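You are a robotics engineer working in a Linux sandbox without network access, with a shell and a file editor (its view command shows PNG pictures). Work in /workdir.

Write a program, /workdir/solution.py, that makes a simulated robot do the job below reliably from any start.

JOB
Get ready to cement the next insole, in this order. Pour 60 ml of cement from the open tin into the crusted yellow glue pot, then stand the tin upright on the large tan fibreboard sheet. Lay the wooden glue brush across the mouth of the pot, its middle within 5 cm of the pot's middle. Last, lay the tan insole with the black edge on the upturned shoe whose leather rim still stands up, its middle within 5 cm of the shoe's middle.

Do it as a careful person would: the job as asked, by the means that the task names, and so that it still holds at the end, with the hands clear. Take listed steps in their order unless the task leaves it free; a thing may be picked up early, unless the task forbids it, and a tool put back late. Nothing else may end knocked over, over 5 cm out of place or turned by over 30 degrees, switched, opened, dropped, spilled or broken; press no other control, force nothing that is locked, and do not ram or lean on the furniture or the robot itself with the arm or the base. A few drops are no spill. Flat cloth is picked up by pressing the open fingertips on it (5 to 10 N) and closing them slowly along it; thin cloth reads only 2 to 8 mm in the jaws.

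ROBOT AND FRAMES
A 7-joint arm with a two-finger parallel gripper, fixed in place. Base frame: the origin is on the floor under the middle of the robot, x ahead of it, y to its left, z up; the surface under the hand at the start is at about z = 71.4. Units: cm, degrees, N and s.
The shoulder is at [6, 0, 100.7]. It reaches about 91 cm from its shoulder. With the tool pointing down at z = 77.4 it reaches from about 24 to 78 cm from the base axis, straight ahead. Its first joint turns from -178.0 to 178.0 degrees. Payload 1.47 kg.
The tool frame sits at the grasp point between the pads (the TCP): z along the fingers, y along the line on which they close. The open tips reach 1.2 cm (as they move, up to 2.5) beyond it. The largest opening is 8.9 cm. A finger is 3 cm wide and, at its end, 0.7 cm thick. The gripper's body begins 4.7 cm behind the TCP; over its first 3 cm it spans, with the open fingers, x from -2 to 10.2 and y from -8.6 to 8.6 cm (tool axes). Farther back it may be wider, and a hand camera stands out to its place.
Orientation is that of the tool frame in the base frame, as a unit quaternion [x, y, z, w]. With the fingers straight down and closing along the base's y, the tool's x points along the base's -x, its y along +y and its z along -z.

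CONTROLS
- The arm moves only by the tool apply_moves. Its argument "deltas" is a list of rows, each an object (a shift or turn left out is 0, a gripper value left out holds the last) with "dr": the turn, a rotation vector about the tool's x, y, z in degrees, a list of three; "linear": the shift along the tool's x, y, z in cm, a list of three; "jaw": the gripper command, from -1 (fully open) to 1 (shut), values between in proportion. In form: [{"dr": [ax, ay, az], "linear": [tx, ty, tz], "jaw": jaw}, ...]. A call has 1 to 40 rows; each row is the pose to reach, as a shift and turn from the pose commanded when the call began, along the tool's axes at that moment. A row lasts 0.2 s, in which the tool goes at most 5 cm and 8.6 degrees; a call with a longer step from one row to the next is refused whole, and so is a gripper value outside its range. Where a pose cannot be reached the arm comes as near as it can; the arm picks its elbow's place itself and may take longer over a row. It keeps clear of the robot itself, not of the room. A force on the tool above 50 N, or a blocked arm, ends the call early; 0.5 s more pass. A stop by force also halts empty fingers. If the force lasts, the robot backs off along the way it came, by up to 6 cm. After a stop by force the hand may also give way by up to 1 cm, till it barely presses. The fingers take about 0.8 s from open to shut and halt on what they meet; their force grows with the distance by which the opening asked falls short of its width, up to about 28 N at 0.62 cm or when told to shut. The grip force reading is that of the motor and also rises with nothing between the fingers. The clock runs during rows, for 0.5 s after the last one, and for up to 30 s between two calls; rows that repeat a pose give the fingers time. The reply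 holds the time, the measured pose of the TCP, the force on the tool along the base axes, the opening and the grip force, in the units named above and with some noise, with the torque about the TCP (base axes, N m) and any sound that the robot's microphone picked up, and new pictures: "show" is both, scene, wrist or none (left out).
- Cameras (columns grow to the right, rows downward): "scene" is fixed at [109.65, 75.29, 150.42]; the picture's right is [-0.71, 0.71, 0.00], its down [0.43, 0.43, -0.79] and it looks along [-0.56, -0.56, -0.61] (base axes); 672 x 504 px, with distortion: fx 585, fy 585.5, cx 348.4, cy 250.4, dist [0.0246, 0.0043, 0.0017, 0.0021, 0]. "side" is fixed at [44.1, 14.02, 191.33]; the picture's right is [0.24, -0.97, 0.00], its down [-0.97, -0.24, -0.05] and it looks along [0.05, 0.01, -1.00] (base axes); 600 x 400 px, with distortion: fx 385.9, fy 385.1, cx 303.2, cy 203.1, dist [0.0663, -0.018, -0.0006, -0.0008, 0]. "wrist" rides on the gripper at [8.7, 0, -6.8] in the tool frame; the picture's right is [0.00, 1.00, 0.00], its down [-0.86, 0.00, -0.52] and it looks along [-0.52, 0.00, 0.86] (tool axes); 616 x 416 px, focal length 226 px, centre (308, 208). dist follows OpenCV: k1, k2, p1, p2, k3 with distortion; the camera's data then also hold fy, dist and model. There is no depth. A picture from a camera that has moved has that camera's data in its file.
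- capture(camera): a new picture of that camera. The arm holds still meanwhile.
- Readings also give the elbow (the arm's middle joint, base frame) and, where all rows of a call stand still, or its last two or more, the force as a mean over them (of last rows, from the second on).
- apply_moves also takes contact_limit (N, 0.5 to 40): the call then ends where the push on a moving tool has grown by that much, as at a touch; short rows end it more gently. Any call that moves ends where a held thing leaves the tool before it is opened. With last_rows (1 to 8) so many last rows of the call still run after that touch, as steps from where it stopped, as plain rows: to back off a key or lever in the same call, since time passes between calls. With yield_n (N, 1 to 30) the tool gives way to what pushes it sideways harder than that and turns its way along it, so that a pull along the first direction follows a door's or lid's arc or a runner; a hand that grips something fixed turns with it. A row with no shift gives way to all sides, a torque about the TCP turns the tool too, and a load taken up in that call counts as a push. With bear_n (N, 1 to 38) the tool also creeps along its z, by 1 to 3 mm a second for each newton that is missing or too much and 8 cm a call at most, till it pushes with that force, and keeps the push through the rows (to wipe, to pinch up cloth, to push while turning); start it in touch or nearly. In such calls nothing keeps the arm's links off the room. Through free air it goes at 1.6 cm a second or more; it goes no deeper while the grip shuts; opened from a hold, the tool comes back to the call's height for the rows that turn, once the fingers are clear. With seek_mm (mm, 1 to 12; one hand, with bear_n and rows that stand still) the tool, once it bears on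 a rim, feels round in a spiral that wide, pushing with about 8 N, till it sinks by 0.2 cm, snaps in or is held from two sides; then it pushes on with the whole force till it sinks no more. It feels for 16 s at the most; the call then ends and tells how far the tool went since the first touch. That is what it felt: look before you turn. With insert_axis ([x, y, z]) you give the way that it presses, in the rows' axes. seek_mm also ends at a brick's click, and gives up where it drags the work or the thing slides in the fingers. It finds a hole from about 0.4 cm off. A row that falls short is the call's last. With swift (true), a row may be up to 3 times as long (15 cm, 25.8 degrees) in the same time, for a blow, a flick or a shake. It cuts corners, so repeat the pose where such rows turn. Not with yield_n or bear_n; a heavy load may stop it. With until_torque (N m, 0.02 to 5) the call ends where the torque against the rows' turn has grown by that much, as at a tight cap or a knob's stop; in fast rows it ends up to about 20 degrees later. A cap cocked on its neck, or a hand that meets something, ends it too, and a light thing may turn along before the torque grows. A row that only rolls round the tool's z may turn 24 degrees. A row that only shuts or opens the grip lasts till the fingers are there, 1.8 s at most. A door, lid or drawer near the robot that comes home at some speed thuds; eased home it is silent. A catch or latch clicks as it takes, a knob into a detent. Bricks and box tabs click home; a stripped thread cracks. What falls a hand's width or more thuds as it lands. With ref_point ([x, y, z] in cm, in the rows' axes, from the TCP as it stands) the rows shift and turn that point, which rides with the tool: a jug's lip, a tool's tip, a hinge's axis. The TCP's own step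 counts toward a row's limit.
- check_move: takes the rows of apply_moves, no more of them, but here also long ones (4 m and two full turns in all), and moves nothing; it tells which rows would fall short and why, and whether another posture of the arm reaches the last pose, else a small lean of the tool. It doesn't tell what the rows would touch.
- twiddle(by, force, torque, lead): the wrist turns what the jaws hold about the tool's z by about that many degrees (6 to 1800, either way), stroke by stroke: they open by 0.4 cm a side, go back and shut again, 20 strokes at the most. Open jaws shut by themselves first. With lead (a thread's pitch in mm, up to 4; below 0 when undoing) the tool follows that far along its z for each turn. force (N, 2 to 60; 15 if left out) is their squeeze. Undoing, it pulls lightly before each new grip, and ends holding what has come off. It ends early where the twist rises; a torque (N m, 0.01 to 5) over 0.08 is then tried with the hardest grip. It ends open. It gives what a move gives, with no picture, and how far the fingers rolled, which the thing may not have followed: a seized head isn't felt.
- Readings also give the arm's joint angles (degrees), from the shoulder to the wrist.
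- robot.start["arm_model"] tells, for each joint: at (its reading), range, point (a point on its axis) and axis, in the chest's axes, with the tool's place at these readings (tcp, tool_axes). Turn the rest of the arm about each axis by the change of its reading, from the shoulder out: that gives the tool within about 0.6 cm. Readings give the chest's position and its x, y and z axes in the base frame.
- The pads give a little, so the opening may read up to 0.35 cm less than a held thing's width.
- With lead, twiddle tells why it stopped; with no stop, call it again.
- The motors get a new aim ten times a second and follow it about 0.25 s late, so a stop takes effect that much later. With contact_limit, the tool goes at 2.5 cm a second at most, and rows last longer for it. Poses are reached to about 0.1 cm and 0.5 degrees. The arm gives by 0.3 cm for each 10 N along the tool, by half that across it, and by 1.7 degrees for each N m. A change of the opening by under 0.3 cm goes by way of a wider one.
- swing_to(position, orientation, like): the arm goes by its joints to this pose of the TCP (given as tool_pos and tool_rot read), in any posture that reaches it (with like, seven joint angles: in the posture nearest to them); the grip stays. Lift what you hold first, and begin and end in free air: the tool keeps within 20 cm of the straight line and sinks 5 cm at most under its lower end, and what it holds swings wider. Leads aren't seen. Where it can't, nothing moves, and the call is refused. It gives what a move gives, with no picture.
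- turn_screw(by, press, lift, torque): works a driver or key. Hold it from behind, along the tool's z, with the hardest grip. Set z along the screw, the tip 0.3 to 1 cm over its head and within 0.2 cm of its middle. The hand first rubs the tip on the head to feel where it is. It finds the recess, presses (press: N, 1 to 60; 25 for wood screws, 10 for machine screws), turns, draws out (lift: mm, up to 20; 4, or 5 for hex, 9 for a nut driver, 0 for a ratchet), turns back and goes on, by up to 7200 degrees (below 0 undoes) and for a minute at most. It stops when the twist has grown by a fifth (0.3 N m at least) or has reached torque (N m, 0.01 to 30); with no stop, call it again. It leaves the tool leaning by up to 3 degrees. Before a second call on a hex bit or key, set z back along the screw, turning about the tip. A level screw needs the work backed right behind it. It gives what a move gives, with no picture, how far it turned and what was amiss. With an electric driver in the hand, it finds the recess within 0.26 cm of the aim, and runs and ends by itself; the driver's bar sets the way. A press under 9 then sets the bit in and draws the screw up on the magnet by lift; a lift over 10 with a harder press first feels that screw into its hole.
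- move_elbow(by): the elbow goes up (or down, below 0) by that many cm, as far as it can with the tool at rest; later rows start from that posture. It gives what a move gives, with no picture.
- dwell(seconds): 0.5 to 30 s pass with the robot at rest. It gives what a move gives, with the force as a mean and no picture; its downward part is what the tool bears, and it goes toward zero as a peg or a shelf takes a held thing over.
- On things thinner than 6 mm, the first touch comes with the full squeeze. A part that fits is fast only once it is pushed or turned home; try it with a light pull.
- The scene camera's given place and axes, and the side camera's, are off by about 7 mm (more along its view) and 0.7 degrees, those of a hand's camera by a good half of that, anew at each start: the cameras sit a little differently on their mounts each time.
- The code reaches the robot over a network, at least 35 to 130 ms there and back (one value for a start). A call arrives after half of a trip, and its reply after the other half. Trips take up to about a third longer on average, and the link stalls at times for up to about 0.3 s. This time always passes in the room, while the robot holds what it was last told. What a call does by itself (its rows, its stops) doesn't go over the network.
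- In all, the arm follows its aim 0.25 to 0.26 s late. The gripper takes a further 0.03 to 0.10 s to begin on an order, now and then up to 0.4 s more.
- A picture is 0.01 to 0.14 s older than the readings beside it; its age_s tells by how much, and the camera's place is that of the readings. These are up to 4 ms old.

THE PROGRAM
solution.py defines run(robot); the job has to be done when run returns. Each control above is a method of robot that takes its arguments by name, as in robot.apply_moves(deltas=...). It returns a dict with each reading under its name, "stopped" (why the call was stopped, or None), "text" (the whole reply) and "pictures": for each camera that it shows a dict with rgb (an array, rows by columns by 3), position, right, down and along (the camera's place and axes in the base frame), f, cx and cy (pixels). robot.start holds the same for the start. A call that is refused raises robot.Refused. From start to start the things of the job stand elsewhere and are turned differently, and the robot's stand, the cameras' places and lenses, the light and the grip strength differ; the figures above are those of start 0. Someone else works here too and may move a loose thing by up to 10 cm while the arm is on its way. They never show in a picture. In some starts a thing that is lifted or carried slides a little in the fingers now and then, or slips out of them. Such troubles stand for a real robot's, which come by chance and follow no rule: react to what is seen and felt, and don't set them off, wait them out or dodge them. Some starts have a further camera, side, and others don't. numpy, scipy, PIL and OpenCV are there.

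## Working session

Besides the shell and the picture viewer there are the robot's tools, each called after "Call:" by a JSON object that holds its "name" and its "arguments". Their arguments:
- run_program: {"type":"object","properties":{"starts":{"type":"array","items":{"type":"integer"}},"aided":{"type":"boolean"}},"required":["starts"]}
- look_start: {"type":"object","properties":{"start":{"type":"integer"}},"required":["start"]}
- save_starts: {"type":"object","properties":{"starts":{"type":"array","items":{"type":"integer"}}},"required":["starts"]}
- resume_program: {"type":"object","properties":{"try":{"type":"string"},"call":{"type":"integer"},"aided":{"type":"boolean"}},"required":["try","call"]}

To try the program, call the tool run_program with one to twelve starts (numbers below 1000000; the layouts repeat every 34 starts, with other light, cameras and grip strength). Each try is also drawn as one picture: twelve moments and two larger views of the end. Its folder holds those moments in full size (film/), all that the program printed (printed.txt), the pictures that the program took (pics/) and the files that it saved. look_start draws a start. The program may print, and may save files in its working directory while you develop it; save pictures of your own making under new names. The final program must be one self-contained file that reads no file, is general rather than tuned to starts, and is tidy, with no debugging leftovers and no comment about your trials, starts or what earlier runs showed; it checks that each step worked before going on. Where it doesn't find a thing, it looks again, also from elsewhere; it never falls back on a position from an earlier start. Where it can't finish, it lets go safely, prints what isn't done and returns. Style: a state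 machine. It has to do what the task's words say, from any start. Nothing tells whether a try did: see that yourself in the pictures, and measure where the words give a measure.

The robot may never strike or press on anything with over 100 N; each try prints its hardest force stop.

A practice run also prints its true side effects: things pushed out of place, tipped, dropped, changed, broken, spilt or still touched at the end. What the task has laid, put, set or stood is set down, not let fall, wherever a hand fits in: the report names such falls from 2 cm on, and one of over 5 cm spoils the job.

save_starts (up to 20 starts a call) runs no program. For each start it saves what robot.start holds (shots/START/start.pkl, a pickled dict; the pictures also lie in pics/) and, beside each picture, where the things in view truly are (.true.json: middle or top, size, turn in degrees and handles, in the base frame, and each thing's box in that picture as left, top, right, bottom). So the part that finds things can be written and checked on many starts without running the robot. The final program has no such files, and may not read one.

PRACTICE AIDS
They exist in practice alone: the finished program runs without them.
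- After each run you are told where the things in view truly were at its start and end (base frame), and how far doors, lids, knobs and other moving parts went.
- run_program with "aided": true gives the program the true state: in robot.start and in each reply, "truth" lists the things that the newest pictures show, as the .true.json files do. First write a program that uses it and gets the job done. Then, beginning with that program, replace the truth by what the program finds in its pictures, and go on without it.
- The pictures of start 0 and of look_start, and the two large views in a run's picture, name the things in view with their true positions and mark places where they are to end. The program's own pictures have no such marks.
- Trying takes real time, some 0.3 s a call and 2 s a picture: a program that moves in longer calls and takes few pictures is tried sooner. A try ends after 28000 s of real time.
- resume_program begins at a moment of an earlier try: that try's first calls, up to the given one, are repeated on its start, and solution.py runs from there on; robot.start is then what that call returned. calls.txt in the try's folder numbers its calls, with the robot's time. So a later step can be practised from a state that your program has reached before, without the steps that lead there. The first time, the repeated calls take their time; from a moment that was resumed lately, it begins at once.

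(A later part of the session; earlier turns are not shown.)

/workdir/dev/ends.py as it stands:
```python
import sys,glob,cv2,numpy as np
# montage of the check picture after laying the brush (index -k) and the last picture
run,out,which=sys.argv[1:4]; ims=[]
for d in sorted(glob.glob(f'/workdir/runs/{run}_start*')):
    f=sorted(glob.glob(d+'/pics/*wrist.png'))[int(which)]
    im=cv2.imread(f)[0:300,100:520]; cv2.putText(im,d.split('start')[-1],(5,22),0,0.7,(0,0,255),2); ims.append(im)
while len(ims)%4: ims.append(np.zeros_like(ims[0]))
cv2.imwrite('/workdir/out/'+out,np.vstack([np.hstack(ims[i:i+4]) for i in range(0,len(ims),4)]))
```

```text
truly, at the end (base frame, cm): cement tin middle [47.6, 62.7, 77.7], turned 76.0 degrees; yellow glue pot middle [47.4, 48.3, 75.3], turned -120.0 degrees; tan fibreboard sheet middle [49.5, 65.6, 72.1], turned -90.0 degrees; glue brush middle [46.4, 49.4, 79.0], turned -53.0 degrees; leather-backed tan insole middle [80.5, 2.7, 84.9], turned 88.0 degrees; cemented black shoe middle [80.0, 3.0, 78.4], turned 90.0 degrees; cemented shoe right side margin middle [76.1, 8.1, 83.8], turned to 72.0 degrees (shut 0.0, open 72.0); cemented shoe right waist margin middle [77.6, 1.1, 83.6], turned to 71.3 degrees (shut 0.0, open 72.0); cemented shoe right quarter margin middle [77.2, -5.4, 83.6], turned to 72.0 degrees (shut 0.0, open 72.0); cemented shoe right toe margin middle [76.7, 14.0, 83.9], turned to 72.0 degrees (shut 0.0, open 72.0); cemented shoe left waist margin middle [83.3, 1.1, 83.6], turned to 72.0 degrees (shut 0.0, open 72.0); cemented shoe right heel corner margin middle [77.6, -9.5, 83.6], turned to 72.0 degrees (shut 0.0, open 72.0); cemented shoe left side margin middle [84.2, 8.1, 83.8], turned to 72.2 degrees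 (shut 0.0, open 72.0); cemented shoe left quarter margin middle [83.0, -5.4, 83.6], turned to 72.0 degrees (shut 0.0, open 72.0); cemented shoe heel back margin middle [80.0, -11.0, 83.6], turned to 72.0 degrees (shut 0.0, open 72.0); cemented shoe toe tip margin middle [79.7, 17.0, 83.9], turned to 72.0 degrees (shut 0.0, open 72.0)
truly, parts that move: lighter button slides from 0 (shut) to 4 (open) mm: -0 at the start, -0 to -0 on the way, -0 at the end; cemented shoe right side margin turns from 0 (shut) to 72 (open) degrees: 72 at the start, 72 to 72 on the way, 72 at the end; lasting pincers handle turns from 0 (shut) to 32 (open) degrees: 3.9 at the start, 3.4 to 3.9 on the way, 3.4 at the end; cemented shoe right quarter margin turns from 0 (shut) to 72 (open) degrees: 72 at the start, 72 to 72 on the way, 72 at the end; cemented shoe right heel corner margin turns from 0 (shut) to 72 (open) degrees: 72 at the start, 72 to 72 on the way, 72 at the end; cemented shoe right waist margin turns from 0 (shut) to 72 (open) degrees: 72 at the start, 71.3 to 72 on the way, 71.3 at the end; left stove knob turns from 0 (shut) to 150 (open) degrees: 0 at the start, 0 to 0 on the way, 0 at the end; tack pulling nippers handle turns from 0 (shut) to 32 (open) degrees: 4 at the start, 4 to 4 on the way, 4 at the end
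take_brush: it slipped out of the fingers
take_brush: the fingers met something above the brush
take_insole: it slipped out of the fingers
Done; about 58 ml were poured.

start 2052: the program ran to its end; ended at 1313 s after 133 calls; force stops 0; side effects: none; picture: runs/031_start2052/film.png
truly, at the start (base frame, cm): cement tin middle [30.9, -45.9, 77.6], turned -91.0 degrees; yellow glue pot middle [71.2, -10.0, 75.3], turned -165.0 degrees; tan fibreboard sheet middle [85.0, 0.8, 72.1], turned -135.0 degrees; glue brush middle [42.6, -29.3, 72.4], turned -135.0 degrees; leather-backed tan insole middle [57.7, -36.4, 75.3], turned -120.0 degrees; cemented black shoe middle [62.2, -65.0, 78.4], turned 45.0 degrees; curved fibreboard strip middle [50.0, -28.2, 72.2], turned -135.0 degrees; fibreboard sliver middle [47.1, -40.2, 72.1], turned -135.0 degrees; packet of tacks middle [53.6, -36.6, 72.3], turned -107.0 degrees; fibreboard chip middle [39.9, -42.2, 72.1], turned -135.0 degrees; plain tan insole middle [59.1, -37.0, 74.3], turned -147.0 degrees; bent red copper wire middle [60.1, -25.4, 72.3], turned -134.0 degrees; lighter button middle [60.5, -20.7, 72.6], slid to -0.0 (shut 0.0, open 0.4); short fibreboard strip middle [50.2, -44.0, 72.1], turned -135.0 degrees; wide fibreboard strip middle [58.0, -34.3, 72.1], turned -135.0 degrees; black 28 cm right-foot rubber sole middle [64.1, -35.6, 74.6], turned -81.0 degrees
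truly, at the end (base frame, cm): cement tin middle [81.9, 0.5, 77.7], turned 156.0 degrees; yellow glue pot middle [71.2, -10.0, 75.3], turned -165.0 degrees; tan fibreboard sheet middle [84.9, 0.8, 72.1], turned -135.0 degrees; glue brush middle [71.3, -9.5, 79.0], turned -89.0 degrees; leather-backed tan insole middle [62.7, -65.2, 84.9], turned 43.0 degrees; cemented black shoe middle [62.2, -65.0, 78.4], turned 45.0 degrees; cemented shoe right side margin middle [63.1, -58.7, 83.8], turned to 72.3 degrees (shut 0.0, open 72.0); cemented shoe right waist margin middle [59.2, -64.7, 83.6], turned to 71.1 degrees (shut 0.0, open 72.0); cemented shoe right toe margin middle [67.7, -54.9, 83.9], turned to 72.0 degrees (shut 0.0, open 72.0); cemented shoe right quarter margin middle [54.3, -69.0, 83.6], turned to 74.1 degrees (shut 0.0, open 72.0); cemented shoe left waist margin middle [63.2, -68.8, 83.6], turned to 73.6 degrees (shut 0.0, open 72.0); cemented shoe left side margin middle [68.8, -64.4, 83.8], turned to 73.0 degrees (shut 0.0, open 72.0); cemented shoe right heel corner margin middle [51.7, -72.2, 83.6], turned to 72.0 degrees (shut 0.0, open 72.0); cemented shoe toe tip margin middle [71.9, -55.0, 83.9], turned to 72.0 degrees (shut 0.0, open 72.0); cemented shoe left toe margin middle [72.0, -59.2, 83.9], turned to 72.0 degrees (shut 0.0, open 72.0); cemented shoe left quarter margin middle [58.5, -73.2, 83.6], turned to 74.4 degrees (shut 0.0, open 72.0)
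truly, parts that move: lighter button slides from 0 (shut) to 4 (open) mm: -0 at the start, -0 to -0 on the way, -0 at the end; left stove knob turns from 0 (shut) to 150 (open) degrees: 0 at the start, 0 to 0 on the way, 0 at the end; lasting pincers handle turns from 0 (shut) to 32 (open) degrees: 3.9 at the start, 3.9 to 3.9 on the way, 3.9 at the end; cemented shoe right quarter margin turns from 0 (shut) to 72 (open) degrees: 72 at the start, 72 to 74.1 on the way, 74.1 at the end; tack pulling nippers handle turns from 0 (shut) to 32 (open) degrees: 4 at the start, 4 to 4 on the way, 4 at the end; cemented shoe right heel corner margin turns from 0 (shut) to 72 (open) degrees: 72 at the start, 72 to 72 on the way, 72 at the end; cemented shoe right waist margin turns from 0 (shut) to 72 (open) degrees: 72 at the start, 71.1 to 72 on the way, 71.1 at the end; cemented shoe right side margin turns from 0 (shut) to 72 (open) degrees: 72 at the start, 72 to 72.3 on the way, 72.3 at the end
take_tin: it slipped out of the fingers
Done; about 58 ml were poured.

start 2056: the program ran to its end; ended at 1289 s after 123 calls; force stops 0; side effects: none; picture: runs/031_start2056/film.png
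truly, at the start (base frame, cm): cement tin middle [46.1, -3.7, 77.5], turned 12.0 degrees; yellow glue pot middle [47.5, 48.3, 75.3], turned -120.0 degrees; tan fibreboard sheet middle [49.5, 65.6, 72.1], turned -90.0 degrees; glue brush middle [40.9, 14.4, 72.4], turned -90.0 degrees; leather-backed tan insole middle [56.6, 20.0, 75.3], turned -75.0 degrees; cemented black shoe middle [80.0, 3.0, 78.4], turned 90.0 degrees
truly, at the end (base frame, cm): cement tin middle [47.7, 62.8, 77.7], turned -105.0 degrees; yellow glue pot middle [47.5, 48.3, 75.3], turned -120.0 degrees; tan fibreboard sheet middle [49.5, 65.6, 72.1], turned -90.0 degrees; glue brush middle [47.0, 48.9, 79.0], turned -47.0 degrees; leather-backed tan insole middle [80.4, 2.8, 84.9], turned 88.0 degrees; cemented black shoe middle [80.0, 3.0, 78.4], turned 90.0 degrees; cemented shoe right side margin middle [76.1, 8.1, 83.8], turned to 72.0 degrees (shut 0.0, open 72.0); cemented shoe right waist margin middle [77.6, 1.1, 83.6], turned to 72.0 degrees (shut 0.0, open 72.0); cemented shoe right quarter margin middle [77.2, -5.4, 83.6], turned to 71.6 degrees (shut 0.0, open 72.0); cemented shoe right toe margin middle [76.7, 14.0, 83.9], turned to 72.0 degrees (shut 0.0, open 72.0); cemented shoe right heel corner margin middle [77.6, -9.5, 83.6], turned to 72.0 degrees (shut 0.0, open 72.0); cemented shoe left waist margin middle [83.3, 1.1, 83.6], turned to 72.0 degrees (shut 0.0, open 72.0); cemented shoe left side margin middle [84.2, 8.1, 83.8], turned to 71.9 degrees (shut 0.0, open 72.0); cemented shoe left quarter margin middle [83.0, -5.4, 83.6], turned to 72.0 degrees (shut 0.0, open 72.0); cemented shoe heel back margin middle [80.0, -11.0, 83.6], turned to 72.0 degrees (shut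 0.0, open 72.0); cemented shoe toe tip margin middle [79.7, 16.9, 83.9], turned to 72.0 degrees (shut 0.0, open 72.0)
truly, parts that move: lighter button slides from 0 (shut) to 4 (open) mm: -0 at the start, -0 to -0 on the way, -0 at the end; cemented shoe right side margin turns from 0 (shut) to 72 (open) degrees: 72 at the start, 72 to 72 on the way, 72 at the end; cemented shoe right toe margin turns from 0 (shut) to 72 (open) degrees: 72 at the start, 72 to 72 on the way, 72 at the end; lasting pincers handle turns from 0 (shut) to 32 (open) degrees: 3.9 at the start, 3.9 to 3.9 on the way, 3.9 at the end; cemented shoe right waist margin turns from 0 (shut) to 72 (open) degrees: 72 at the start, 72 to 72 on the way, 72 at the end; cemented shoe right quarter margin turns from 0 (shut) to 72 (open) degrees: 72 at the start, 71.6 to 72 on the way, 71.6 at the end; cemented shoe right heel corner margin turns from 0 (shut) to 72 (open) degrees: 72 at the start, 72 to 72 on the way, 72 at the end; tack pulling nippers handle turns from 0 (shut) to 32 (open) degrees: 4 at the start, 4 to 4 on the way, 4 at the end
Done; about 61 ml were poured.

start 2059: the program ran to its end; ended at 1789 s after 148 calls; force stops 0; side effects: none; picture: runs/031_start2059/film.png
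truly, at the start (base frame, cm): cement tin middle [49.5, -9.6, 77.6], turned 167.0 degrees; yellow glue pot middle [52.4, 48.3, 75.3], turned -120.0 degrees; tan fibreboard sheet middle [54.5, 65.6, 72.1], turned -90.0 degrees; glue brush middle [45.9, 14.4, 72.4], turned -90.0 degrees; leather-backed tan insole middle [61.6, 20.0, 75.3], turned -75.0 degrees; cemented black shoe middle [85.0, 3.0, 78.4], turned 90.0 degrees; red wire end middle [48.5, 41.1, 72.1], turned -90.0 degrees; blue lighter middle [51.8, 36.5, 72.5], turned -70.0 degrees; lighter button middle [52.4, 33.1, 72.6], slid to -0.0 (shut 0.0, open 0.4); bent red copper wire middle [55.4, 29.5, 72.3], turned -89.0 degrees; clear plastic bag middle [58.8, 42.3, 73.2]; curved fibreboard strip middle [50.3, 20.4, 72.2], turned -90.0 degrees
truly, at the end (base frame, cm): cement tin middle [52.1, 62.3, 77.7], turned 53.0 degrees; yellow glue pot middle [52.4, 48.3, 75.3], turned -120.0 degrees; tan fibreboard sheet middle [54.4, 65.5, 72.1], turned -90.0 degrees; glue brush middle [52.0, 49.3, 79.0], turned -50.0 degrees; leather-backed tan insole middle [85.2, 2.8, 84.9], turned 88.0 degrees; cemented black shoe middle [85.0, 3.0, 78.4], turned 90.0 degrees; cemented shoe right side margin middle [81.1, 8.1, 83.8], turned to 71.7 degrees (shut 0.0, open 72.0); cemented shoe right waist margin middle [82.7, 1.1, 83.6], turned to 68.3 degrees (shut 0.0, open 72.0); cemented shoe right quarter margin middle [82.2, -5.4, 83.6], turned to 71.9 degrees (shut 0.0, open 72.0); cemented shoe right toe margin middle [81.7, 14.0, 83.9], turned to 72.0 degrees (shut 0.0, open 72.0); cemented shoe right heel corner margin middle [82.6, -9.5, 83.6], turned to 71.5 degrees (shut 0.0, open 72.0); cemented shoe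 left waist margin middle [88.3, 1.1, 83.6], turned to 72.0 degrees (shut 0.0, open 72.0); cemented shoe left side margin middle [89.1, 8.1, 83.8], turned to 68.6 degrees (shut 0.0, open 72.0); cemented shoe left quarter margin middle [88.0, -5.4, 83.6], turned to 72.0 degrees (shut 0.0, open 72.0); cemented shoe heel back margin middle [85.0, -11.0, 83.6], turned to 72.0 degrees (shut 0.0, open 72.0); cemented shoe toe tip margin middle [84.7, 17.0, 83.9], turned to 72.0 degrees (shut 0.0, open 72.0)
truly, parts that move: lighter button slides from 0 (shut) to 4 (open) mm: -0 at the start, -0 to -0 on the way, -0 at the end; lasting pincers handle turns from 0 (shut) to 32 (open) degrees: 3.9 at the start, 3.9 to 3.9 on the way, 3.9 at the end; cemented shoe right side margin turns from 0 (shut) to 72 (open) degrees: 72 at the start, 71.7 to 72 on the way, 71.7 at the end; left stove knob turns from 0 (shut) to 150 (open) degrees: 0 at the start, 0 to 0 on the way, 0 at the end; tack pulling nippers handle turns from 0 (shut) to 32 (open) degrees: 4 at the start, 4 to 4 on the way, 4 at the end; cemented shoe right quarter margin turns from 0 (shut) to 72 (open) degrees: 72 at the start, 71.9 to 72 on the way, 71.9 at the end; cemented shoe right heel corner margin turns from 0 (shut) to 72 (open) degrees: 72 at the start, 71.5 to 72 on the way, 71.5 at the end; cemented shoe right waist margin turns from 0 (shut) to 72 (open) degrees: 72 at the start, 68.3 to 72 on the way, 68.3 at the end
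Done; about 61 ml were poured.

start 2062: the program ran to its end; ended at 1202 s after 118 calls; force stops 0; side effects: none; picture: runs/031_start2062/film.png
truly, at the start (base frame, cm): cement tin middle [43.6, -15.4, 77.6], turned 95.0 degrees; yellow glue pot middle [47.5, 38.3, 75.3], turned -120.0 degrees; tan fibreboard sheet middle [49.5, 55.6, 72.1], turned -90.0 degrees; glue brush middle [40.9, 4.4, 72.4], turned -90.0 degrees; leather-backed tan insole middle [56.6, 10.0, 75.3], turned -75.0 degrees; cemented black shoe middle [80.0, -7.0, 78.4], turned 90.0 degrees
truly, at the end (base frame, cm): cement tin middle [49.4, 55.3, 77.7], turned -13.0 degrees; yellow glue pot middle [47.5, 38.3, 75.3], turned -120.0 degrees; tan fibreboard sheet middle [49.5, 55.6, 72.1], turned -90.0 degrees; glue brush middle [46.9, 38.6, 79.0], turned -43.0 degrees; leather-backed tan insole middle [80.5, -6.8, 84.9], turned 89.0 degrees; cemented black shoe middle [80.0, -7.0, 78.4], turned 90.0 degrees; cemented shoe right side margin middle [76.1, -1.9, 83.8], turned to 72.0 degrees (shut 0.0, open 72.0); cemented shoe right waist margin middle [77.6, -8.9, 83.6], turned to 71.7 degrees (shut 0.0, open 72.0); cemented shoe right toe margin middle [76.7, 4.0, 83.9], turned to 72.0 degrees (shut 0.0, open 72.0); cemented shoe right quarter margin middle [77.2, -15.4, 83.6], turned to 72.0 degrees (shut 0.0, open 72.0); cemented shoe left waist margin middle [83.3, -8.9, 83.6], turned to 72.0 degrees (shut 0.0, open 72.0); cemented shoe left side margin middle [84.2, -1.9, 83.8], turned to 72.1 degrees (shut 0.0, open 72.0); cemented shoe right heel corner margin middle [77.6, -19.5, 83.6], turned to 72.0 degrees (shut 0.0, open 72.0); cemented shoe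 toe tip margin middle [79.7, 6.9, 83.9], turned to 72.0 degrees (shut 0.0, open 72.0); cemented shoe left toe margin middle [82.8, 4.0, 83.9], turned to 71.9 degrees (shut 0.0, open 72.0); cemented shoe left quarter margin middle [83.0, -15.4, 83.6], turned to 71.9 degrees (shut 0.0, open 72.0)
truly, parts that move: lighter button slides from 0 (shut) to 4 (open) mm: -0 at the start, -0 to -0 on the way, -0 at the end; cemented shoe right side margin turns from 0 (shut) to 72 (open) degrees: 72 at the start, 72 to 72 on the way, 72 at the end; cemented shoe right toe margin turns from 0 (shut) to 72 (open) degrees: 72 at the start, 72 to 72 on the way, 72 at the end; lasting pincers handle turns from 0 (shut) to 32 (open) degrees: 3.9 at the start, 3.9 to 3.9 on the way, 3.9 at the end; cemented shoe right quarter margin turns from 0 (shut) to 72 (open) degrees: 72 at the start, 72 to 72 on the way, 72 at the end; left stove knob turns from 0 (shut) to 150 (open) degrees: 0 at the start, 0 to 0 on the way, 0 at the end; cemented shoe right heel corner margin turns from 0 (shut) to 72 (open) degrees: 72 at the start, 72 to 72 on the way, 72 at the end; cemented shoe right waist margin turns from 0 (shut) to 72 (open) degrees: 72 at the start, 71.7 to 72 on the way, 71.7 at the end
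Done; about 61 ml were poured.

start 2065: the program ran to its end; ended at 1273 s after 122 calls; force stops 0; side effects: none; picture: runs/031_start2065/film.png
truly, at the start (base frame, cm): cement tin middle [51.5, -17.6, 77.5], turned -64.0 degrees; yellow glue pot middle [52.5, 43.3, 75.3], turned -120.0 degrees; tan fibreboard sheet middle [54.5, 60.6, 72.1], turned -90.0 degrees; glue brush middle [45.9, 9.4, 72.4], turned -90.0 degrees; leather-backed tan insole middle [61.6, 15.0, 75.3], turned -75.0 degrees; cemented black shoe middle [85.0, -2.0, 78.4], turned 90.0 degrees
truly, at the end (base frame, cm): cement tin middle [52.6, 57.9, 77.7], turned -171.0 degrees; yellow glue pot middle [52.5, 43.3, 75.3], turned -120.0 degrees; tan fibreboard sheet middle [54.5, 60.6, 72.1], turned -90.0 degrees; glue brush middle [52.2, 44.0, 79.0], turned -48.0 degrees; leather-backed tan insole middle [85.5, -2.0, 84.9], turned 90.0 degrees; cemented black shoe middle [85.0, -2.0, 78.4], turned 90.0 degrees; cemented shoe right side margin middle [81.1, 3.1, 83.8], turned to 72.3 degrees (shut 0.0, open 72.0); cemented shoe right waist margin middle [82.6, -3.9, 83.6], turned to 70.7 degrees (shut 0.0, open 72.0); cemented shoe right quarter margin middle [82.2, -10.4, 83.6], turned to 72.0 degrees (shut 0.0, open 72.0); cemented shoe right toe margin middle [81.7, 9.0, 83.9], turned to 72.0 degrees (shut 0.0, open 72.0); cemented shoe left waist margin middle [88.3, -3.9, 83.6], turned to 72.0 degrees (shut 0.0, open 72.0); cemented shoe right heel corner margin middle [82.6, -14.5, 83.6], turned to 72.0 degrees (shut 0.0, open 72.0); cemented shoe left side margin middle [89.2, 3.1, 83.8], turned to 71.9 degrees (shut 0.0, open 72.0); cemented shoe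 left quarter margin middle [88.0, -10.4, 83.6], turned to 72.0 degrees (shut 0.0, open 72.0); cemented shoe toe tip margin middle [84.7, 11.9, 83.9], turned to 72.0 degrees (shut 0.0, open 72.0); cemented shoe left toe margin middle [87.8, 9.0, 83.9], turned to 72.1 degrees (shut 0.0, open 72.0)
truly, parts that move: lighter button slides from 0 (shut) to 4 (open) mm: -0 at the start, -0 to -0 on the way, -0 at the end; lasting pincers handle turns from 0 (shut) to 32 (open) degrees: 3.9 at the start, 3.9 to 3.9 on the way, 3.9 at the end; left stove knob turns from 0 (shut) to 150 (open) degrees: 0 at the start, 0 to 0 on the way, 0 at the end; tack pulling nippers handle turns from 0 (shut) to 32 (open) degrees: 4 at the start, 4 to 4 on the way, 4 at the end; cemented shoe right heel corner margin turns from 0 (shut) to 72 (open) degrees: 72 at the start, 72 to 72 on the way, 72 at the end; cemented shoe right quarter margin turns from 0 (shut) to 72 (open) degrees: 72 at the start, 72 to 72 on the way, 72 at the end; cemented shoe heel back margin turns from 0 (shut) to 72 (open) degrees: 72 at the start, 72 to 72 on the way, 72 at the end; cemented shoe right toe margin turns from 0 (shut) to 72 (open) degrees: 72 at the start, 72 to 72 on the way, 72 at the end
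Done; about 58 ml were poured.

start 2068: the program ran to its end; ended at 1718 s after 141 calls; force stops 0; side effects: none; picture: runs/031_start2068/film.png
truly, at the start (base frame, cm): cement tin middle [50.9, -11.9, 77.5], turned -89.0 degrees; yellow glue pot middle [52.5, 48.3, 75.3], turned -120.0 degrees; tan fibreboard sheet middle [54.5, 65.6, 72.1], turned -90.0 degrees; glue brush middle [45.9, 14.4, 72.4], turned -90.0 degrees; leather-backed tan insole middle [61.6, 20.0, 75.3], turned -75.0 degrees; cemented black shoe middle [85.0, 3.0, 78.4], turned 90.0 degrees; left stove knob middle [20.7, -23.9, 81.5], turned to 0.0 degrees (shut 0.0, open 150.0); fibreboard chip middle [53.1, 3.4, 72.1], turned -90.0 degrees; tack pulling nippers middle [58.0, -28.8, 72.7], turned 95.0 degrees; tack pulling nippers handle middle [59.2, -27.3, 72.6], turned to 4.0 degrees (shut 0.0, open 32.0); lasting pincers middle [64.7, -1.9, 72.7], turned 82.0 degrees; lasting pincers handle middle [66.1, -0.7, 72.6], turned to 3.9 degrees (shut 0.0, open 32.0); fibreboard sliver middle [56.7, 9.9, 72.1], turned -90.0 degrees
truly, at the end (base frame, cm): cement tin middle [52.0, 62.2, 77.7], turned 160.0 degrees; yellow glue pot middle [52.5, 48.3, 75.3], turned -120.0 degrees; tan fibreboard sheet middle [54.5, 65.6, 72.1], turned -90.0 degrees; glue brush middle [52.2, 49.2, 79.0], turned -50.0 degrees; leather-backed tan insole middle [84.9, 2.9, 84.2], turned 91.0 degrees; cemented black shoe middle [85.0, 3.0, 78.4], turned 90.0 degrees; cemented shoe right side margin middle [81.1, 8.1, 83.8], turned to 71.7 degrees (shut 0.0, open 72.0); cemented shoe right waist margin middle [82.6, 1.1, 83.6], turned to 69.7 degrees (shut 0.0, open 72.0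); cemented shoe right quarter margin middle [82.2, -5.4, 83.6], turned to 71.3 degrees (shut 0.0, open 72.0); cemented shoe right toe margin middle [81.7, 14.0, 83.9], turned to 72.0 degrees (shut 0.0, open 72.0); cemented shoe left waist margin middle [88.3, 1.1, 83.6], turned to 72.0 degrees (shut 0.0, open 72.0); cemented shoe right heel corner margin middle [82.6, -9.5, 83.6], turned to 72.0 degrees (shut 0.0, open 72.0); cemented shoe left side margin middle [89.2, 8.1, 83.8], turned to 73.0 degrees (shut 0.0, open 72.0); cemented shoe left quarter margin middle [88.1, -5.4, 83.6], turned to 72.7 degrees (shut 0.0, open 72.0); cemented shoe heel back margin middle [85.0, -11.0, 83.6], turned to 72.0 degrees (shut 0.0, open 72.0); cemented shoe toe tip margin middle [84.7, 16.9, 83.9], turned to 72.0 degrees (shut 0.0, open 72.0)
truly, parts that move: left stove knob turns from 0 (shut) to 150 (open) degrees: 0 at the start, 0 to 0 on the way, 0 at the end; tack pulling nippers handle turns from 0 (shut) to 32 (open) degrees: 4 at the start, 4 to 4 on the way, 4 at the end; lasting pincers handle turns from 0 (shut) to 32 (open) degrees: 3.9 at the start, 3.9 to 3.9 on the way, 3.9 at the end; lighter button slides from 0 (shut) to 4 (open) mm: -0 at the start, -0 to -0 on the way, -0 at the end; cemented shoe right side margin turns from 0 (shut) to 72 (open) degrees: 72 at the start, 71.7 to 72 on the way, 71.7 at the end; cemented shoe right heel corner margin turns from 0 (shut) to 72 (open) degrees: 72 at the start, 72 to 72 on the way, 72 at the end; cemented shoe right quarter margin turns from 0 (shut) to 72 (open) degrees: 72 at the start, 71.3 to 72 on the way, 71.3 at the end; cemented shoe heel back margin turns from 0 (shut) to 72 (open) degrees: 72 at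 the start, 72 to 72 on the way, 72 at the end
Done; about 61 ml were poured.

start 2071: the program ran to its end; ended at 1714 s after 143 calls; force stops 0; side effects: none; picture: runs/031_start2071/film.png
truly, at the start (base frame, cm): cement tin middle [49.9, -13.0, 77.5], turned 53.0 degrees; yellow glue pot middle [52.4, 43.3, 75.3], turned -120.0 degrees; tan fibreboard sheet middle [54.5, 60.6, 72.1], turned -90.0 degrees; glue brush middle [45.9, 9.4, 72.4], turned -90.0 degrees; leather-backed tan insole middle [61.6, 15.0, 75.3], turned -75.0 degrees; cemented black shoe middle [85.0, -2.0, 78.4], turned 90.0 degrees
truly, at the end (base frame, cm): cement tin middle [52.8, 57.7, 77.7], turned -59.0 degrees; yellow glue pot middle [52.4, 43.3, 75.3], turned -120.0 degrees; tan fibreboard sheet middle [54.5, 60.6, 72.1], turned -90.0 degrees; glue brush middle [51.8, 44.2, 79.0], turned -48.0 degrees; leather-backed tan insole middle [85.6, -2.2, 84.9], turned 88.0 degrees; cemented black shoe middle [85.0, -2.0, 78.4], turned 90.0 degrees; cemented shoe right side margin middle [81.1, 3.1, 83.8], turned to 72.2 degrees (shut 0.0, open 72.0); cemented shoe right waist margin middle [82.6, -3.9, 83.6], turned to 69.8 degrees (shut 0.0, open 72.0); cemented shoe right quarter margin middle [82.2, -10.4, 83.6], turned to 74.4 degrees (shut 0.0, open 72.0); cemented shoe right toe margin middle [81.7, 9.0, 83.9], turned to 72.0 degrees (shut 0.0, open 72.0); cemented shoe left waist margin middle [88.3, -3.9, 83.6], turned to 72.1 degrees (shut 0.0, open 72.0); cemented shoe right heel corner margin middle [82.6, -14.5, 83.6], turned to 72.0 degrees (shut 0.0, open 72.0); cemented shoe left side margin middle [89.2, 3.1, 83.8], turned to 72.4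 degrees (shut 0.0, open 72.0); cemented shoe left quarter margin middle [88.1, -10.4, 83.6], turned to 74.5 degrees (shut 0.0, open 72.0); cemented shoe toe tip margin middle [84.7, 12.0, 83.9], turned to 72.0 degrees (shut 0.0, open 72.0); cemented shoe left toe margin middle [87.8, 9.0, 83.9], turned to 72.0 degrees (shut 0.0, open 72.0)
truly, parts that move: lighter button slides from 0 (shut) to 4 (open) mm: -0 at the start, -0 to -0 on the way, -0 at the end; lasting pincers handle turns from 0 (shut) to 32 (open) degrees: 3.9 at the start, 3.8 to 3.9 on the way, 3.8 at the end; left stove knob turns from 0 (shut) to 150 (open) degrees: 0 at the start, 0 to 0 on the way, 0 at the end; cemented shoe right quarter margin turns from 0 (shut) to 72 (open) degrees: 72 at the start, 72 to 74.4 on the way, 74.4 at the end; tack pulling nippers handle turns from 0 (shut) to 32 (open) degrees: 4 at the start, 4 to 4 on the way, 4 at the end; cemented shoe right heel corner margin turns from 0 (shut) to 72 (open) degrees: 72 at the start, 72 to 72 on the way, 72 at the end; cemented shoe right waist margin turns from 0 (shut) to 72 (open) degrees: 72 at the start, 69.8 to 72 on the way, 69.8 at the end; cemented shoe right toe margin turns from 0 (shut) to 72 (open) degrees: 72 at the start, 72 to 72 on the way, 72 at the end
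Done; about 61 ml were poured.

start 2073: the program ran to its end; ended at 1470 s after 128 calls; force stops 0; side effects: none; picture: runs/031_start2073/film.png
truly, at the start (base frame, cm): cement tin middle [54.9, 9.1, 77.5], turned -101.0 degrees; yellow glue pot middle [13.5, 53.5, 75.3], turned -75.0 degrees; tan fibreboard sheet middle [2.7, 67.3, 72.1], turned -45.0 degrees; glue brush middle [32.9, 24.9, 72.4], turned -45.0 degrees; leather-backed tan insole middle [40.0, 40.1, 75.3], turned -30.0 degrees; cemented black shoe middle [68.5, 44.6, 78.4], turned 135.0 degrees; lighter button middle [24.2, 42.8, 72.6], slid to -0.0 (shut 0.0, open 0.4); blue lighter middle [21.4, 44.8, 72.5], turned -25.0 degrees; bent red copper wire middle [28.9, 42.4, 72.3], turned -44.0 degrees; black 28 cm right-foot rubber sole middle [39.1, 46.5, 74.6], turned 9.0 degrees; red wire end middle [15.8, 45.7, 72.1], turned -45.0 degrees; clear plastic bag middle [22.3, 53.8, 73.2]; curved fibreboard strip middle [31.7, 32.3, 72.2], turned -45.0 degrees; black 28 cm right-foot rubber sole middle [38.2, 48.9, 73.0], turned 11.0 degrees; plain tan insole middle [40.5, 41.4, 74.3], turned -57.0 degrees; wide fibreboard strip middle [37.8, 40.3, 72.1], turned -45.0 degrees
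truly, at the end (base frame, cm): cement tin middle [2.8, 67.3, 77.7], turned 162.0 degrees; yellow glue pot middle [13.5, 53.5, 75.3], turned -75.0 degrees; tan fibreboard sheet middle [2.7, 67.3, 72.1], turned -45.0 degrees; glue brush middle [12.9, 53.5, 79.0], turned 0.0 degrees; leather-backed tan insole middle [68.6, 45.1, 84.9], turned 134.0 degrees; cemented black shoe middle [68.5, 44.6, 78.4], turned 135.0 degrees; cemented shoe right side margin middle [62.2, 45.4, 83.8], turned to 72.0 degrees (shut 0.0, open 72.0); cemented shoe right waist margin middle [68.2, 41.6, 83.6], turned to 70.7 degrees (shut 0.0, open 72.0); cemented shoe right toe margin middle [58.4, 50.0, 83.9], turned to 72.0 degrees (shut 0.0, open 72.0); cemented shoe right quarter margin middle [72.5, 36.6, 83.6], turned to 72.0 degrees (shut 0.0, open 72.0); cemented shoe left waist margin middle [72.3, 45.6, 83.6], turned to 72.0 degrees (shut 0.0, open 72.0); cemented shoe left side margin middle [67.9, 51.1, 83.8], turned to 71.5 degrees (shut 0.0, open 72.0); cemented shoe toe tip margin middle [58.5, 54.2, 83.9], turned to 72.0 degrees (shut 0.0, open 72.0); cemented shoe left toe margin middle [62.8, 54.3, 83.9], turned to 71.3 degrees (shut 0.0, open 72.0); cemented shoe right heel corner margin middle [75.7, 34.0, 83.6], turned to 72.0 degrees (shut 0.0, open 72.0); cemented shoe left quarter margin middle [76.7, 40.8, 83.6], turned to 71.8 degrees (shut 0.0, open 72.0)
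truly, parts that move: lighter button slides from 0 (shut) to 4 (open) mm: -0 at the start, -0 to -0 on the way, -0 at the end; lasting pincers handle turns from 0 (shut) to 32 (open) degrees: 3.9 at the start, 3.9 to 3.9 on the way, 3.9 at the end; cemented shoe right side margin turns from 0 (shut) to 72 (open) degrees: 72 at the start, 72 to 72 on the way, 72 at the end; left stove knob turns from 0 (shut) to 150 (open) degrees: 0 at the start, 0 to 0 on the way, 0 at the end; tack pulling nippers handle turns from 0 (shut) to 32 (open) degrees: 4 at the start, 4 to 4 on the way, 4 at the end; cemented shoe right heel corner margin turns from 0 (shut) to 72 (open) degrees: 72 at the start, 72 to 72 on the way, 72 at the end; cemented shoe right quarter margin turns from 0 (shut) to 72 (open) degrees: 72 at the start, 72 to 72 on the way, 72 at the end; cemented shoe heel back margin turns from 0 (shut) to 72 (open) degrees: 72 at the start, 72 to 72 on the way, 72 at the end
Done; about 60 ml were poured.
```

```bash
cd /workdir && md5sum solution.py && python3 dev/ends.py 031 e1.png -7; python3 dev/ends.py 031 e2.png -1; ls out/e1.png out/e2.png; ls runs | grep 031; cat runs/031_start2041/printed.txt
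```

```text
bf46c71667df75c8d3032076592fee8a  solution.py
out/e1.png
out/e2.png
031_start2041
031_start2044
031_start2047
031_start2050
031_start2052
031_start2056
031_start2059
031_start2062
031_start2065
031_start2068
031_start2071
031_start2073
pour: it slipped out of the fingers
Done; about 59 ml were poured.
```

View /workdir/out/e1.png

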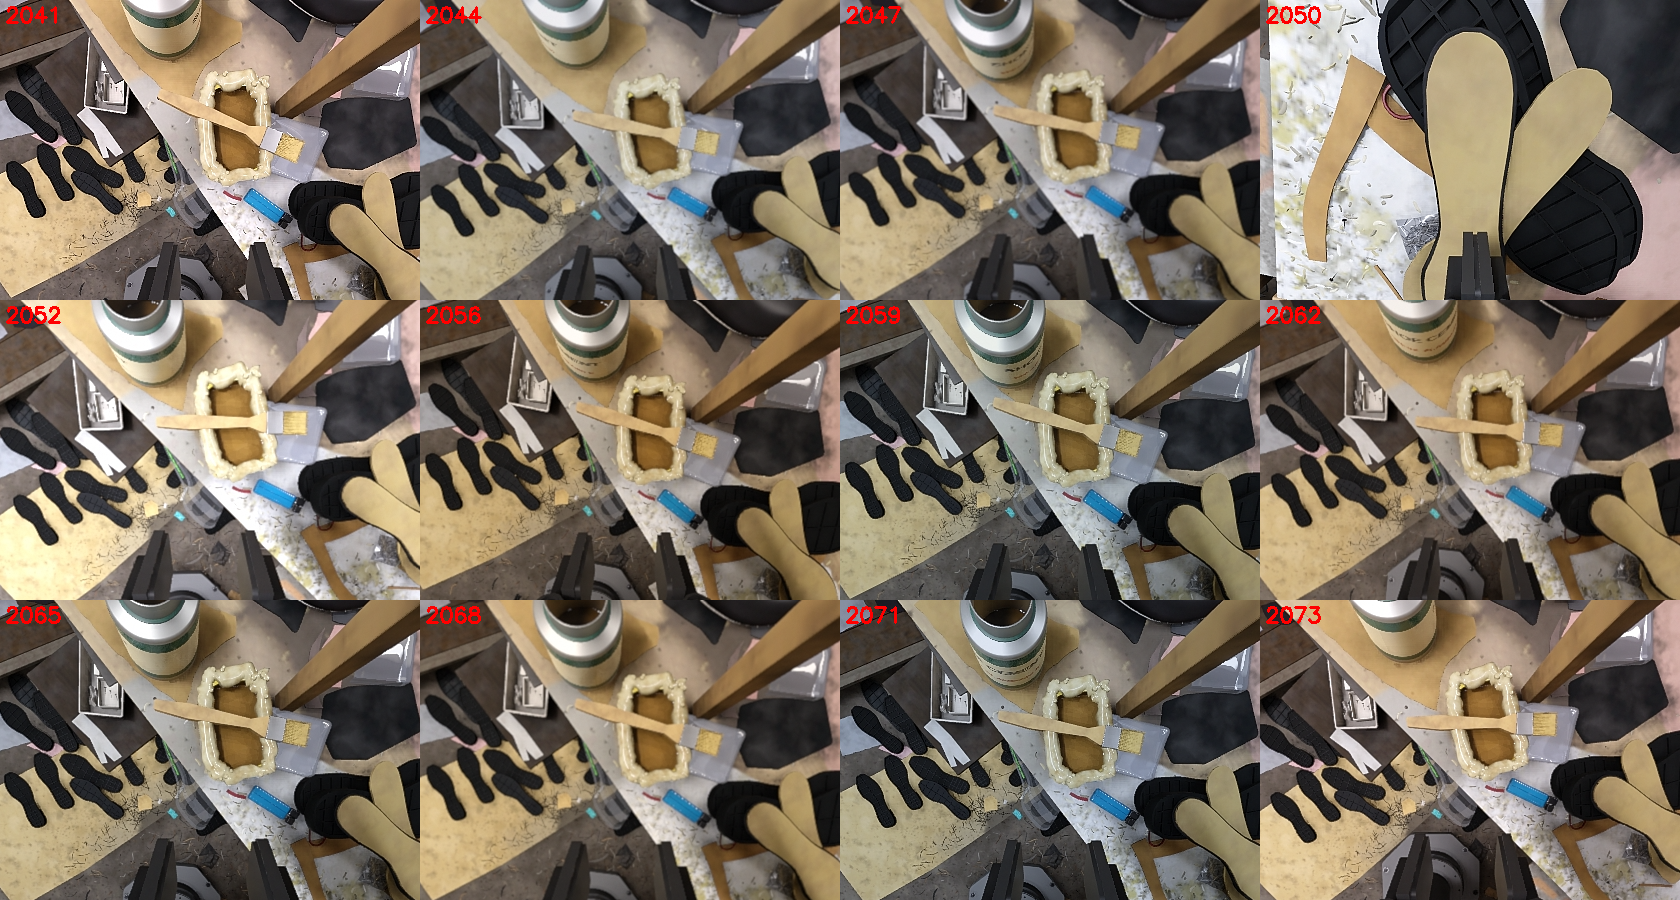

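View /workdir/out/e2.png

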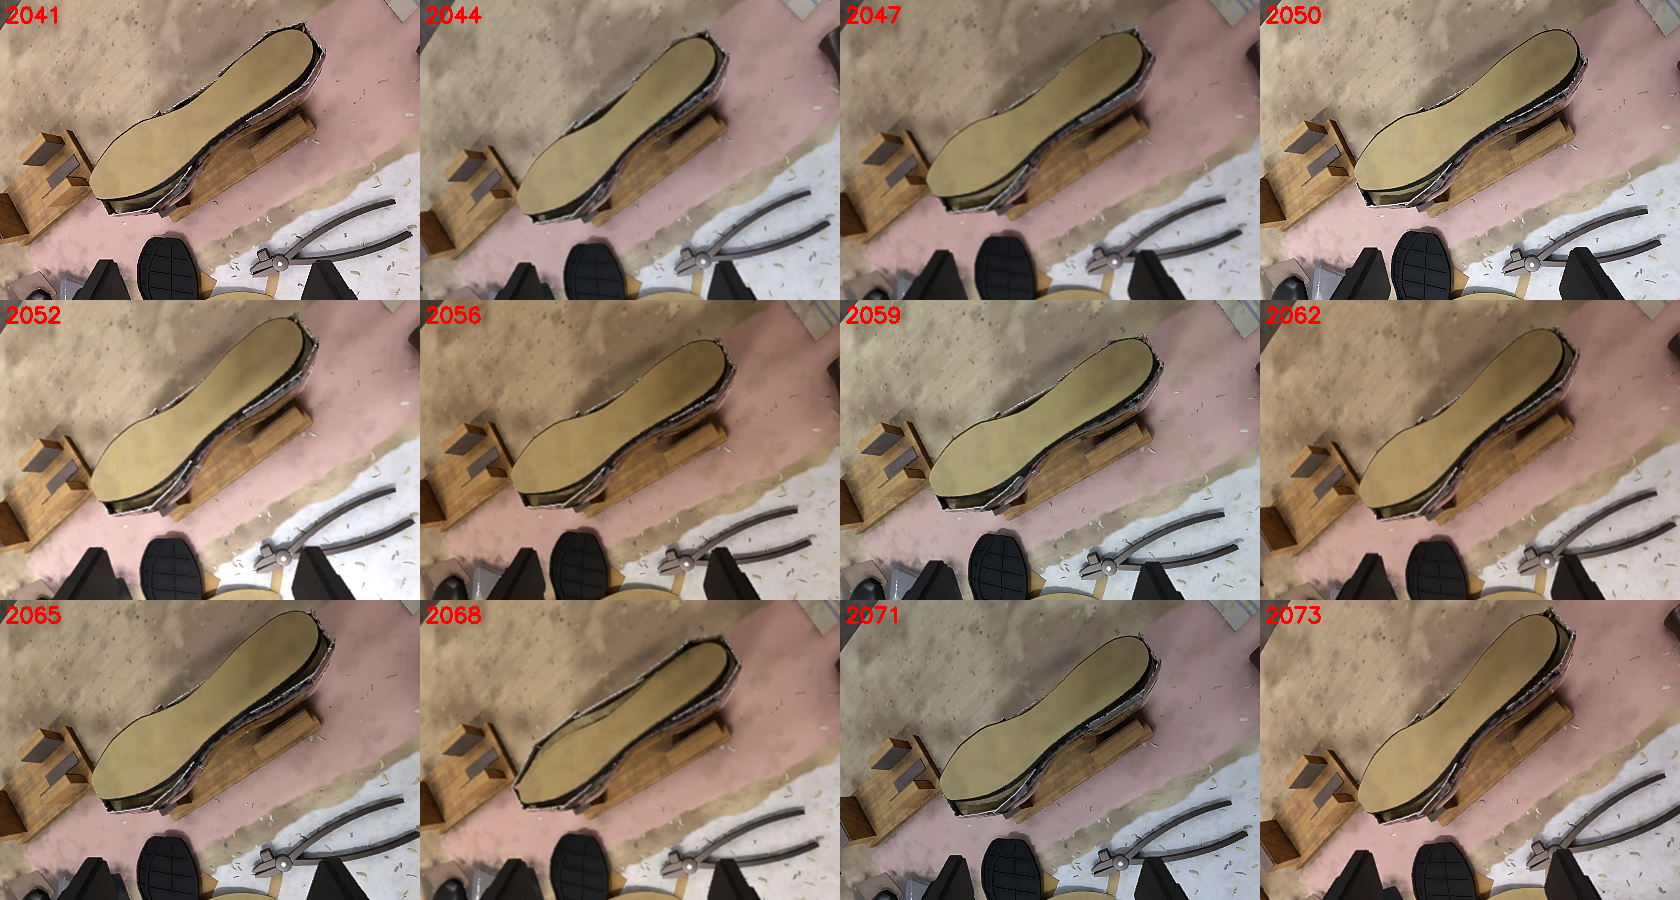

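```bash
cd /workdir && ls runs/031_start2041 runs/031_start2041/film runs/031_start2041/pics; cat runs/031_start2041/calls.txt | cut -c1-200 | head -150
```

```text
runs/031_start2041:
calls.txt
film
film.png
pics
printed.txt
solution.py

runs/031_start2041/film:
00_0s.png
01_27s.png
02_72s.png
03_90s.png
04_119s.png
05_244s.png
06_366s.png
07_511s.png
08_693s.png
09_858s.png
10_1117s.png
11_1314s.png

runs/031_start2041/pics:
000_scene.json
000_scene.png
000_side.json
000_side.png
000_wrist.json
000_wrist.png
003_wrist.json
003_wrist.png
005_wrist.json
005_wrist.png
006_wrist.json
006_wrist.png
008_wrist.json
008_wrist.png
009_wrist.json
009_wrist.png
011_wrist.json
011_wrist.png
012_wrist.json
012_wrist.png
014_wrist.json
014_wrist.png
017_wrist.json
017_wrist.png
022_wrist.json
022_wrist.png
024_wrist.json
024_wrist.png
025_wrist.json
025_wrist.png
027_wrist.json
027_wrist.png
028_wrist.json
028_wrist.png
030_wrist.json
030_wrist.png
031_wrist.json
031_wrist.png
034_wrist.json
034_wrist.png
039_wrist.json
039_wrist.png
041_wrist.json
041_wrist.png
043_wrist.json
043_wrist.png
047_wrist.json
047_wrist.png
071_wrist.json
071_wrist.png
080_wrist.json
080_wrist.png
089_wrist.json
089_wrist.png
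106_wrist.json
106_wrist.png
115_wrist.json
115_wrist.png
135_wrist.json
135_wrist.png
137_wrist.json
137_wrist.png
142_wrist.json
142_wrist.png
143_wrist.json
143_wrist.png
145_wrist.json
145_wrist.png
150_wrist.json
150_wrist.png
152_wrist.json
152_wrist.png
153_wrist.json
153_wrist.png
158_wrist.json
158_wrist.png
159_wrist.json
159_wrist.png
161_wrist.json
161_wrist.png
165_wrist.json
165_wrist.png
167_wrist.json
167_wrist.png
169_wrist.json
169_wrist.png
175_wrist.json
175_wrist.png
1 1.8 s apply_moves
2 4.7 s swing_to
3 7.8 s apply_moves
4 10.6 s apply_moves
5 14.4 s apply_moves
6 17.1 s apply_moves
7 20.7 s apply_moves
8 24.3 s apply_moves
9 27.2 s apply_moves
10 52.3 s apply_moves
11 53.5 s move_elbow
12 56.2 s apply_moves
13 58.0 s apply_moves
14 60.0 s apply_moves
15 62.2 s apply_moves
16 65.8 s apply_moves
17 69.1 s apply_moves
18 71.6 s apply_moves
19 76.0 s apply_moves
20 78.3 s apply_moves
21 80.5 s apply_moves
22 83.8 s apply_moves
23 85.2 s move_elbow
24 87.8 s apply_moves
25 89.5 s apply_moves
26 91.6 s apply_moves
27 94.0 s apply_moves
28 97.6 s apply_moves
29 102.9 s apply_moves
30 106.3 s apply_moves
31 112.5 s apply_moves
32 114.9 s apply_moves
33 116.7 s apply_moves
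34 118.8 s apply_moves
35 121.4 s dwell
36 152.0 s dwell
37 182.6 s dwell
38 213.2 s dwell
39 243.8 s dwell
40 274.4 s dwell
41 305.1 s dwell
42 335.6 s dwell
43 366.2 s dwell
44 396.9 s dwell
45 427.5 s dwell
46 429.3 s apply_moves
47 433.4 s apply_moves
48 444.0 s dwell
49 446.8 s apply_moves
50 449.4 s dwell
51 480.0 s dwell
52 510.6 s dwell
53 512.5 s apply_moves
54 516.6 s apply_moves
55 520.5 s dwell
56 523.1 s apply_moves
57 525.7 s dwell
58 556.3 s dwell
59 586.9 s dwell
60 588.8 s apply_moves
61 593.0 s apply_moves
62 595.5 s dwell
63 598.2 s apply_moves
64 600.8 s dwell
65 631.4 s dwell
66 662.0 s dwell
67 692.6 s dwell
68 723.2 s dwell
69 753.8 s dwell
70 784.4 s dwell
71 815.0 s dwell
72 845.6 s dwell
73 847.4 s apply_moves
74 851.6 s apply_moves
75 853.2 s dwell
76 855.9 s apply_moves
77 858.5 s dwell
78 889.0 s dwell
79 919.6 s dwell
80 921.5 s apply_moves
81 925.8 s apply_moves
82 927.7 s dwell
83 930.5 s apply_moves
84 933.1 s dwell
85 963.7 s dwell
86 994.3 s dwell
87 1024.9 s dwell
88 1055.5 s dwell
89 1086.2 s dwell
90 1116.8 s dwell
91 1147.4 s dwell
92 1178.0 s dwell
93 1181.0 s apply_moves
94 1186.4 s apply_moves
95 1194.1 s apply_moves
96 1196.3 s apply_moves
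97 1197.7 s move_elbow
98 1205.9 s apply_moves
99 1208.4 s apply_moves
100 1211.2 s apply_moves
101 1215.0 s apply_moves
102 1217.2 s apply_moves
103 1219.5 s apply_moves
104 1225.9 s apply_moves
105 1227.4 s move_elbow
106 1230.0 s apply_moves
107 1231.8 s apply_moves
108 1234.0 s apply_moves
109 1235.2 s apply_moves
110 1237.8 s apply_moves
111 1241.7 s apply_moves
112 1246.0 s apply_moves
113 1249.9 s apply_moves
114 1252.3 s apply_moves
115 1254.8 s apply_moves
116 1257.8 s apply_moves
117 1260.1 s apply_moves
118 1264.3 s apply_moves
119 1268.2 s apply_moves
120 1270.2 s move_elbow
121 1272.8 s apply_moves
122 1275.6 s apply_moves
123 1277.6 s apply_moves
124 1279.8 s apply_moves
125 1283.5 s apply_moves
126 1291.8 s apply_moves
127 1294.6 s apply_moves
128 1296.9 s move_elbow
129 1299.9 s apply_moves
130 1302.2 s apply_moves
131 1304.3 s apply_moves
132 1307.4 s apply_moves
133 1309.8 s apply_moves
134 1313.6 s apply_moves
```

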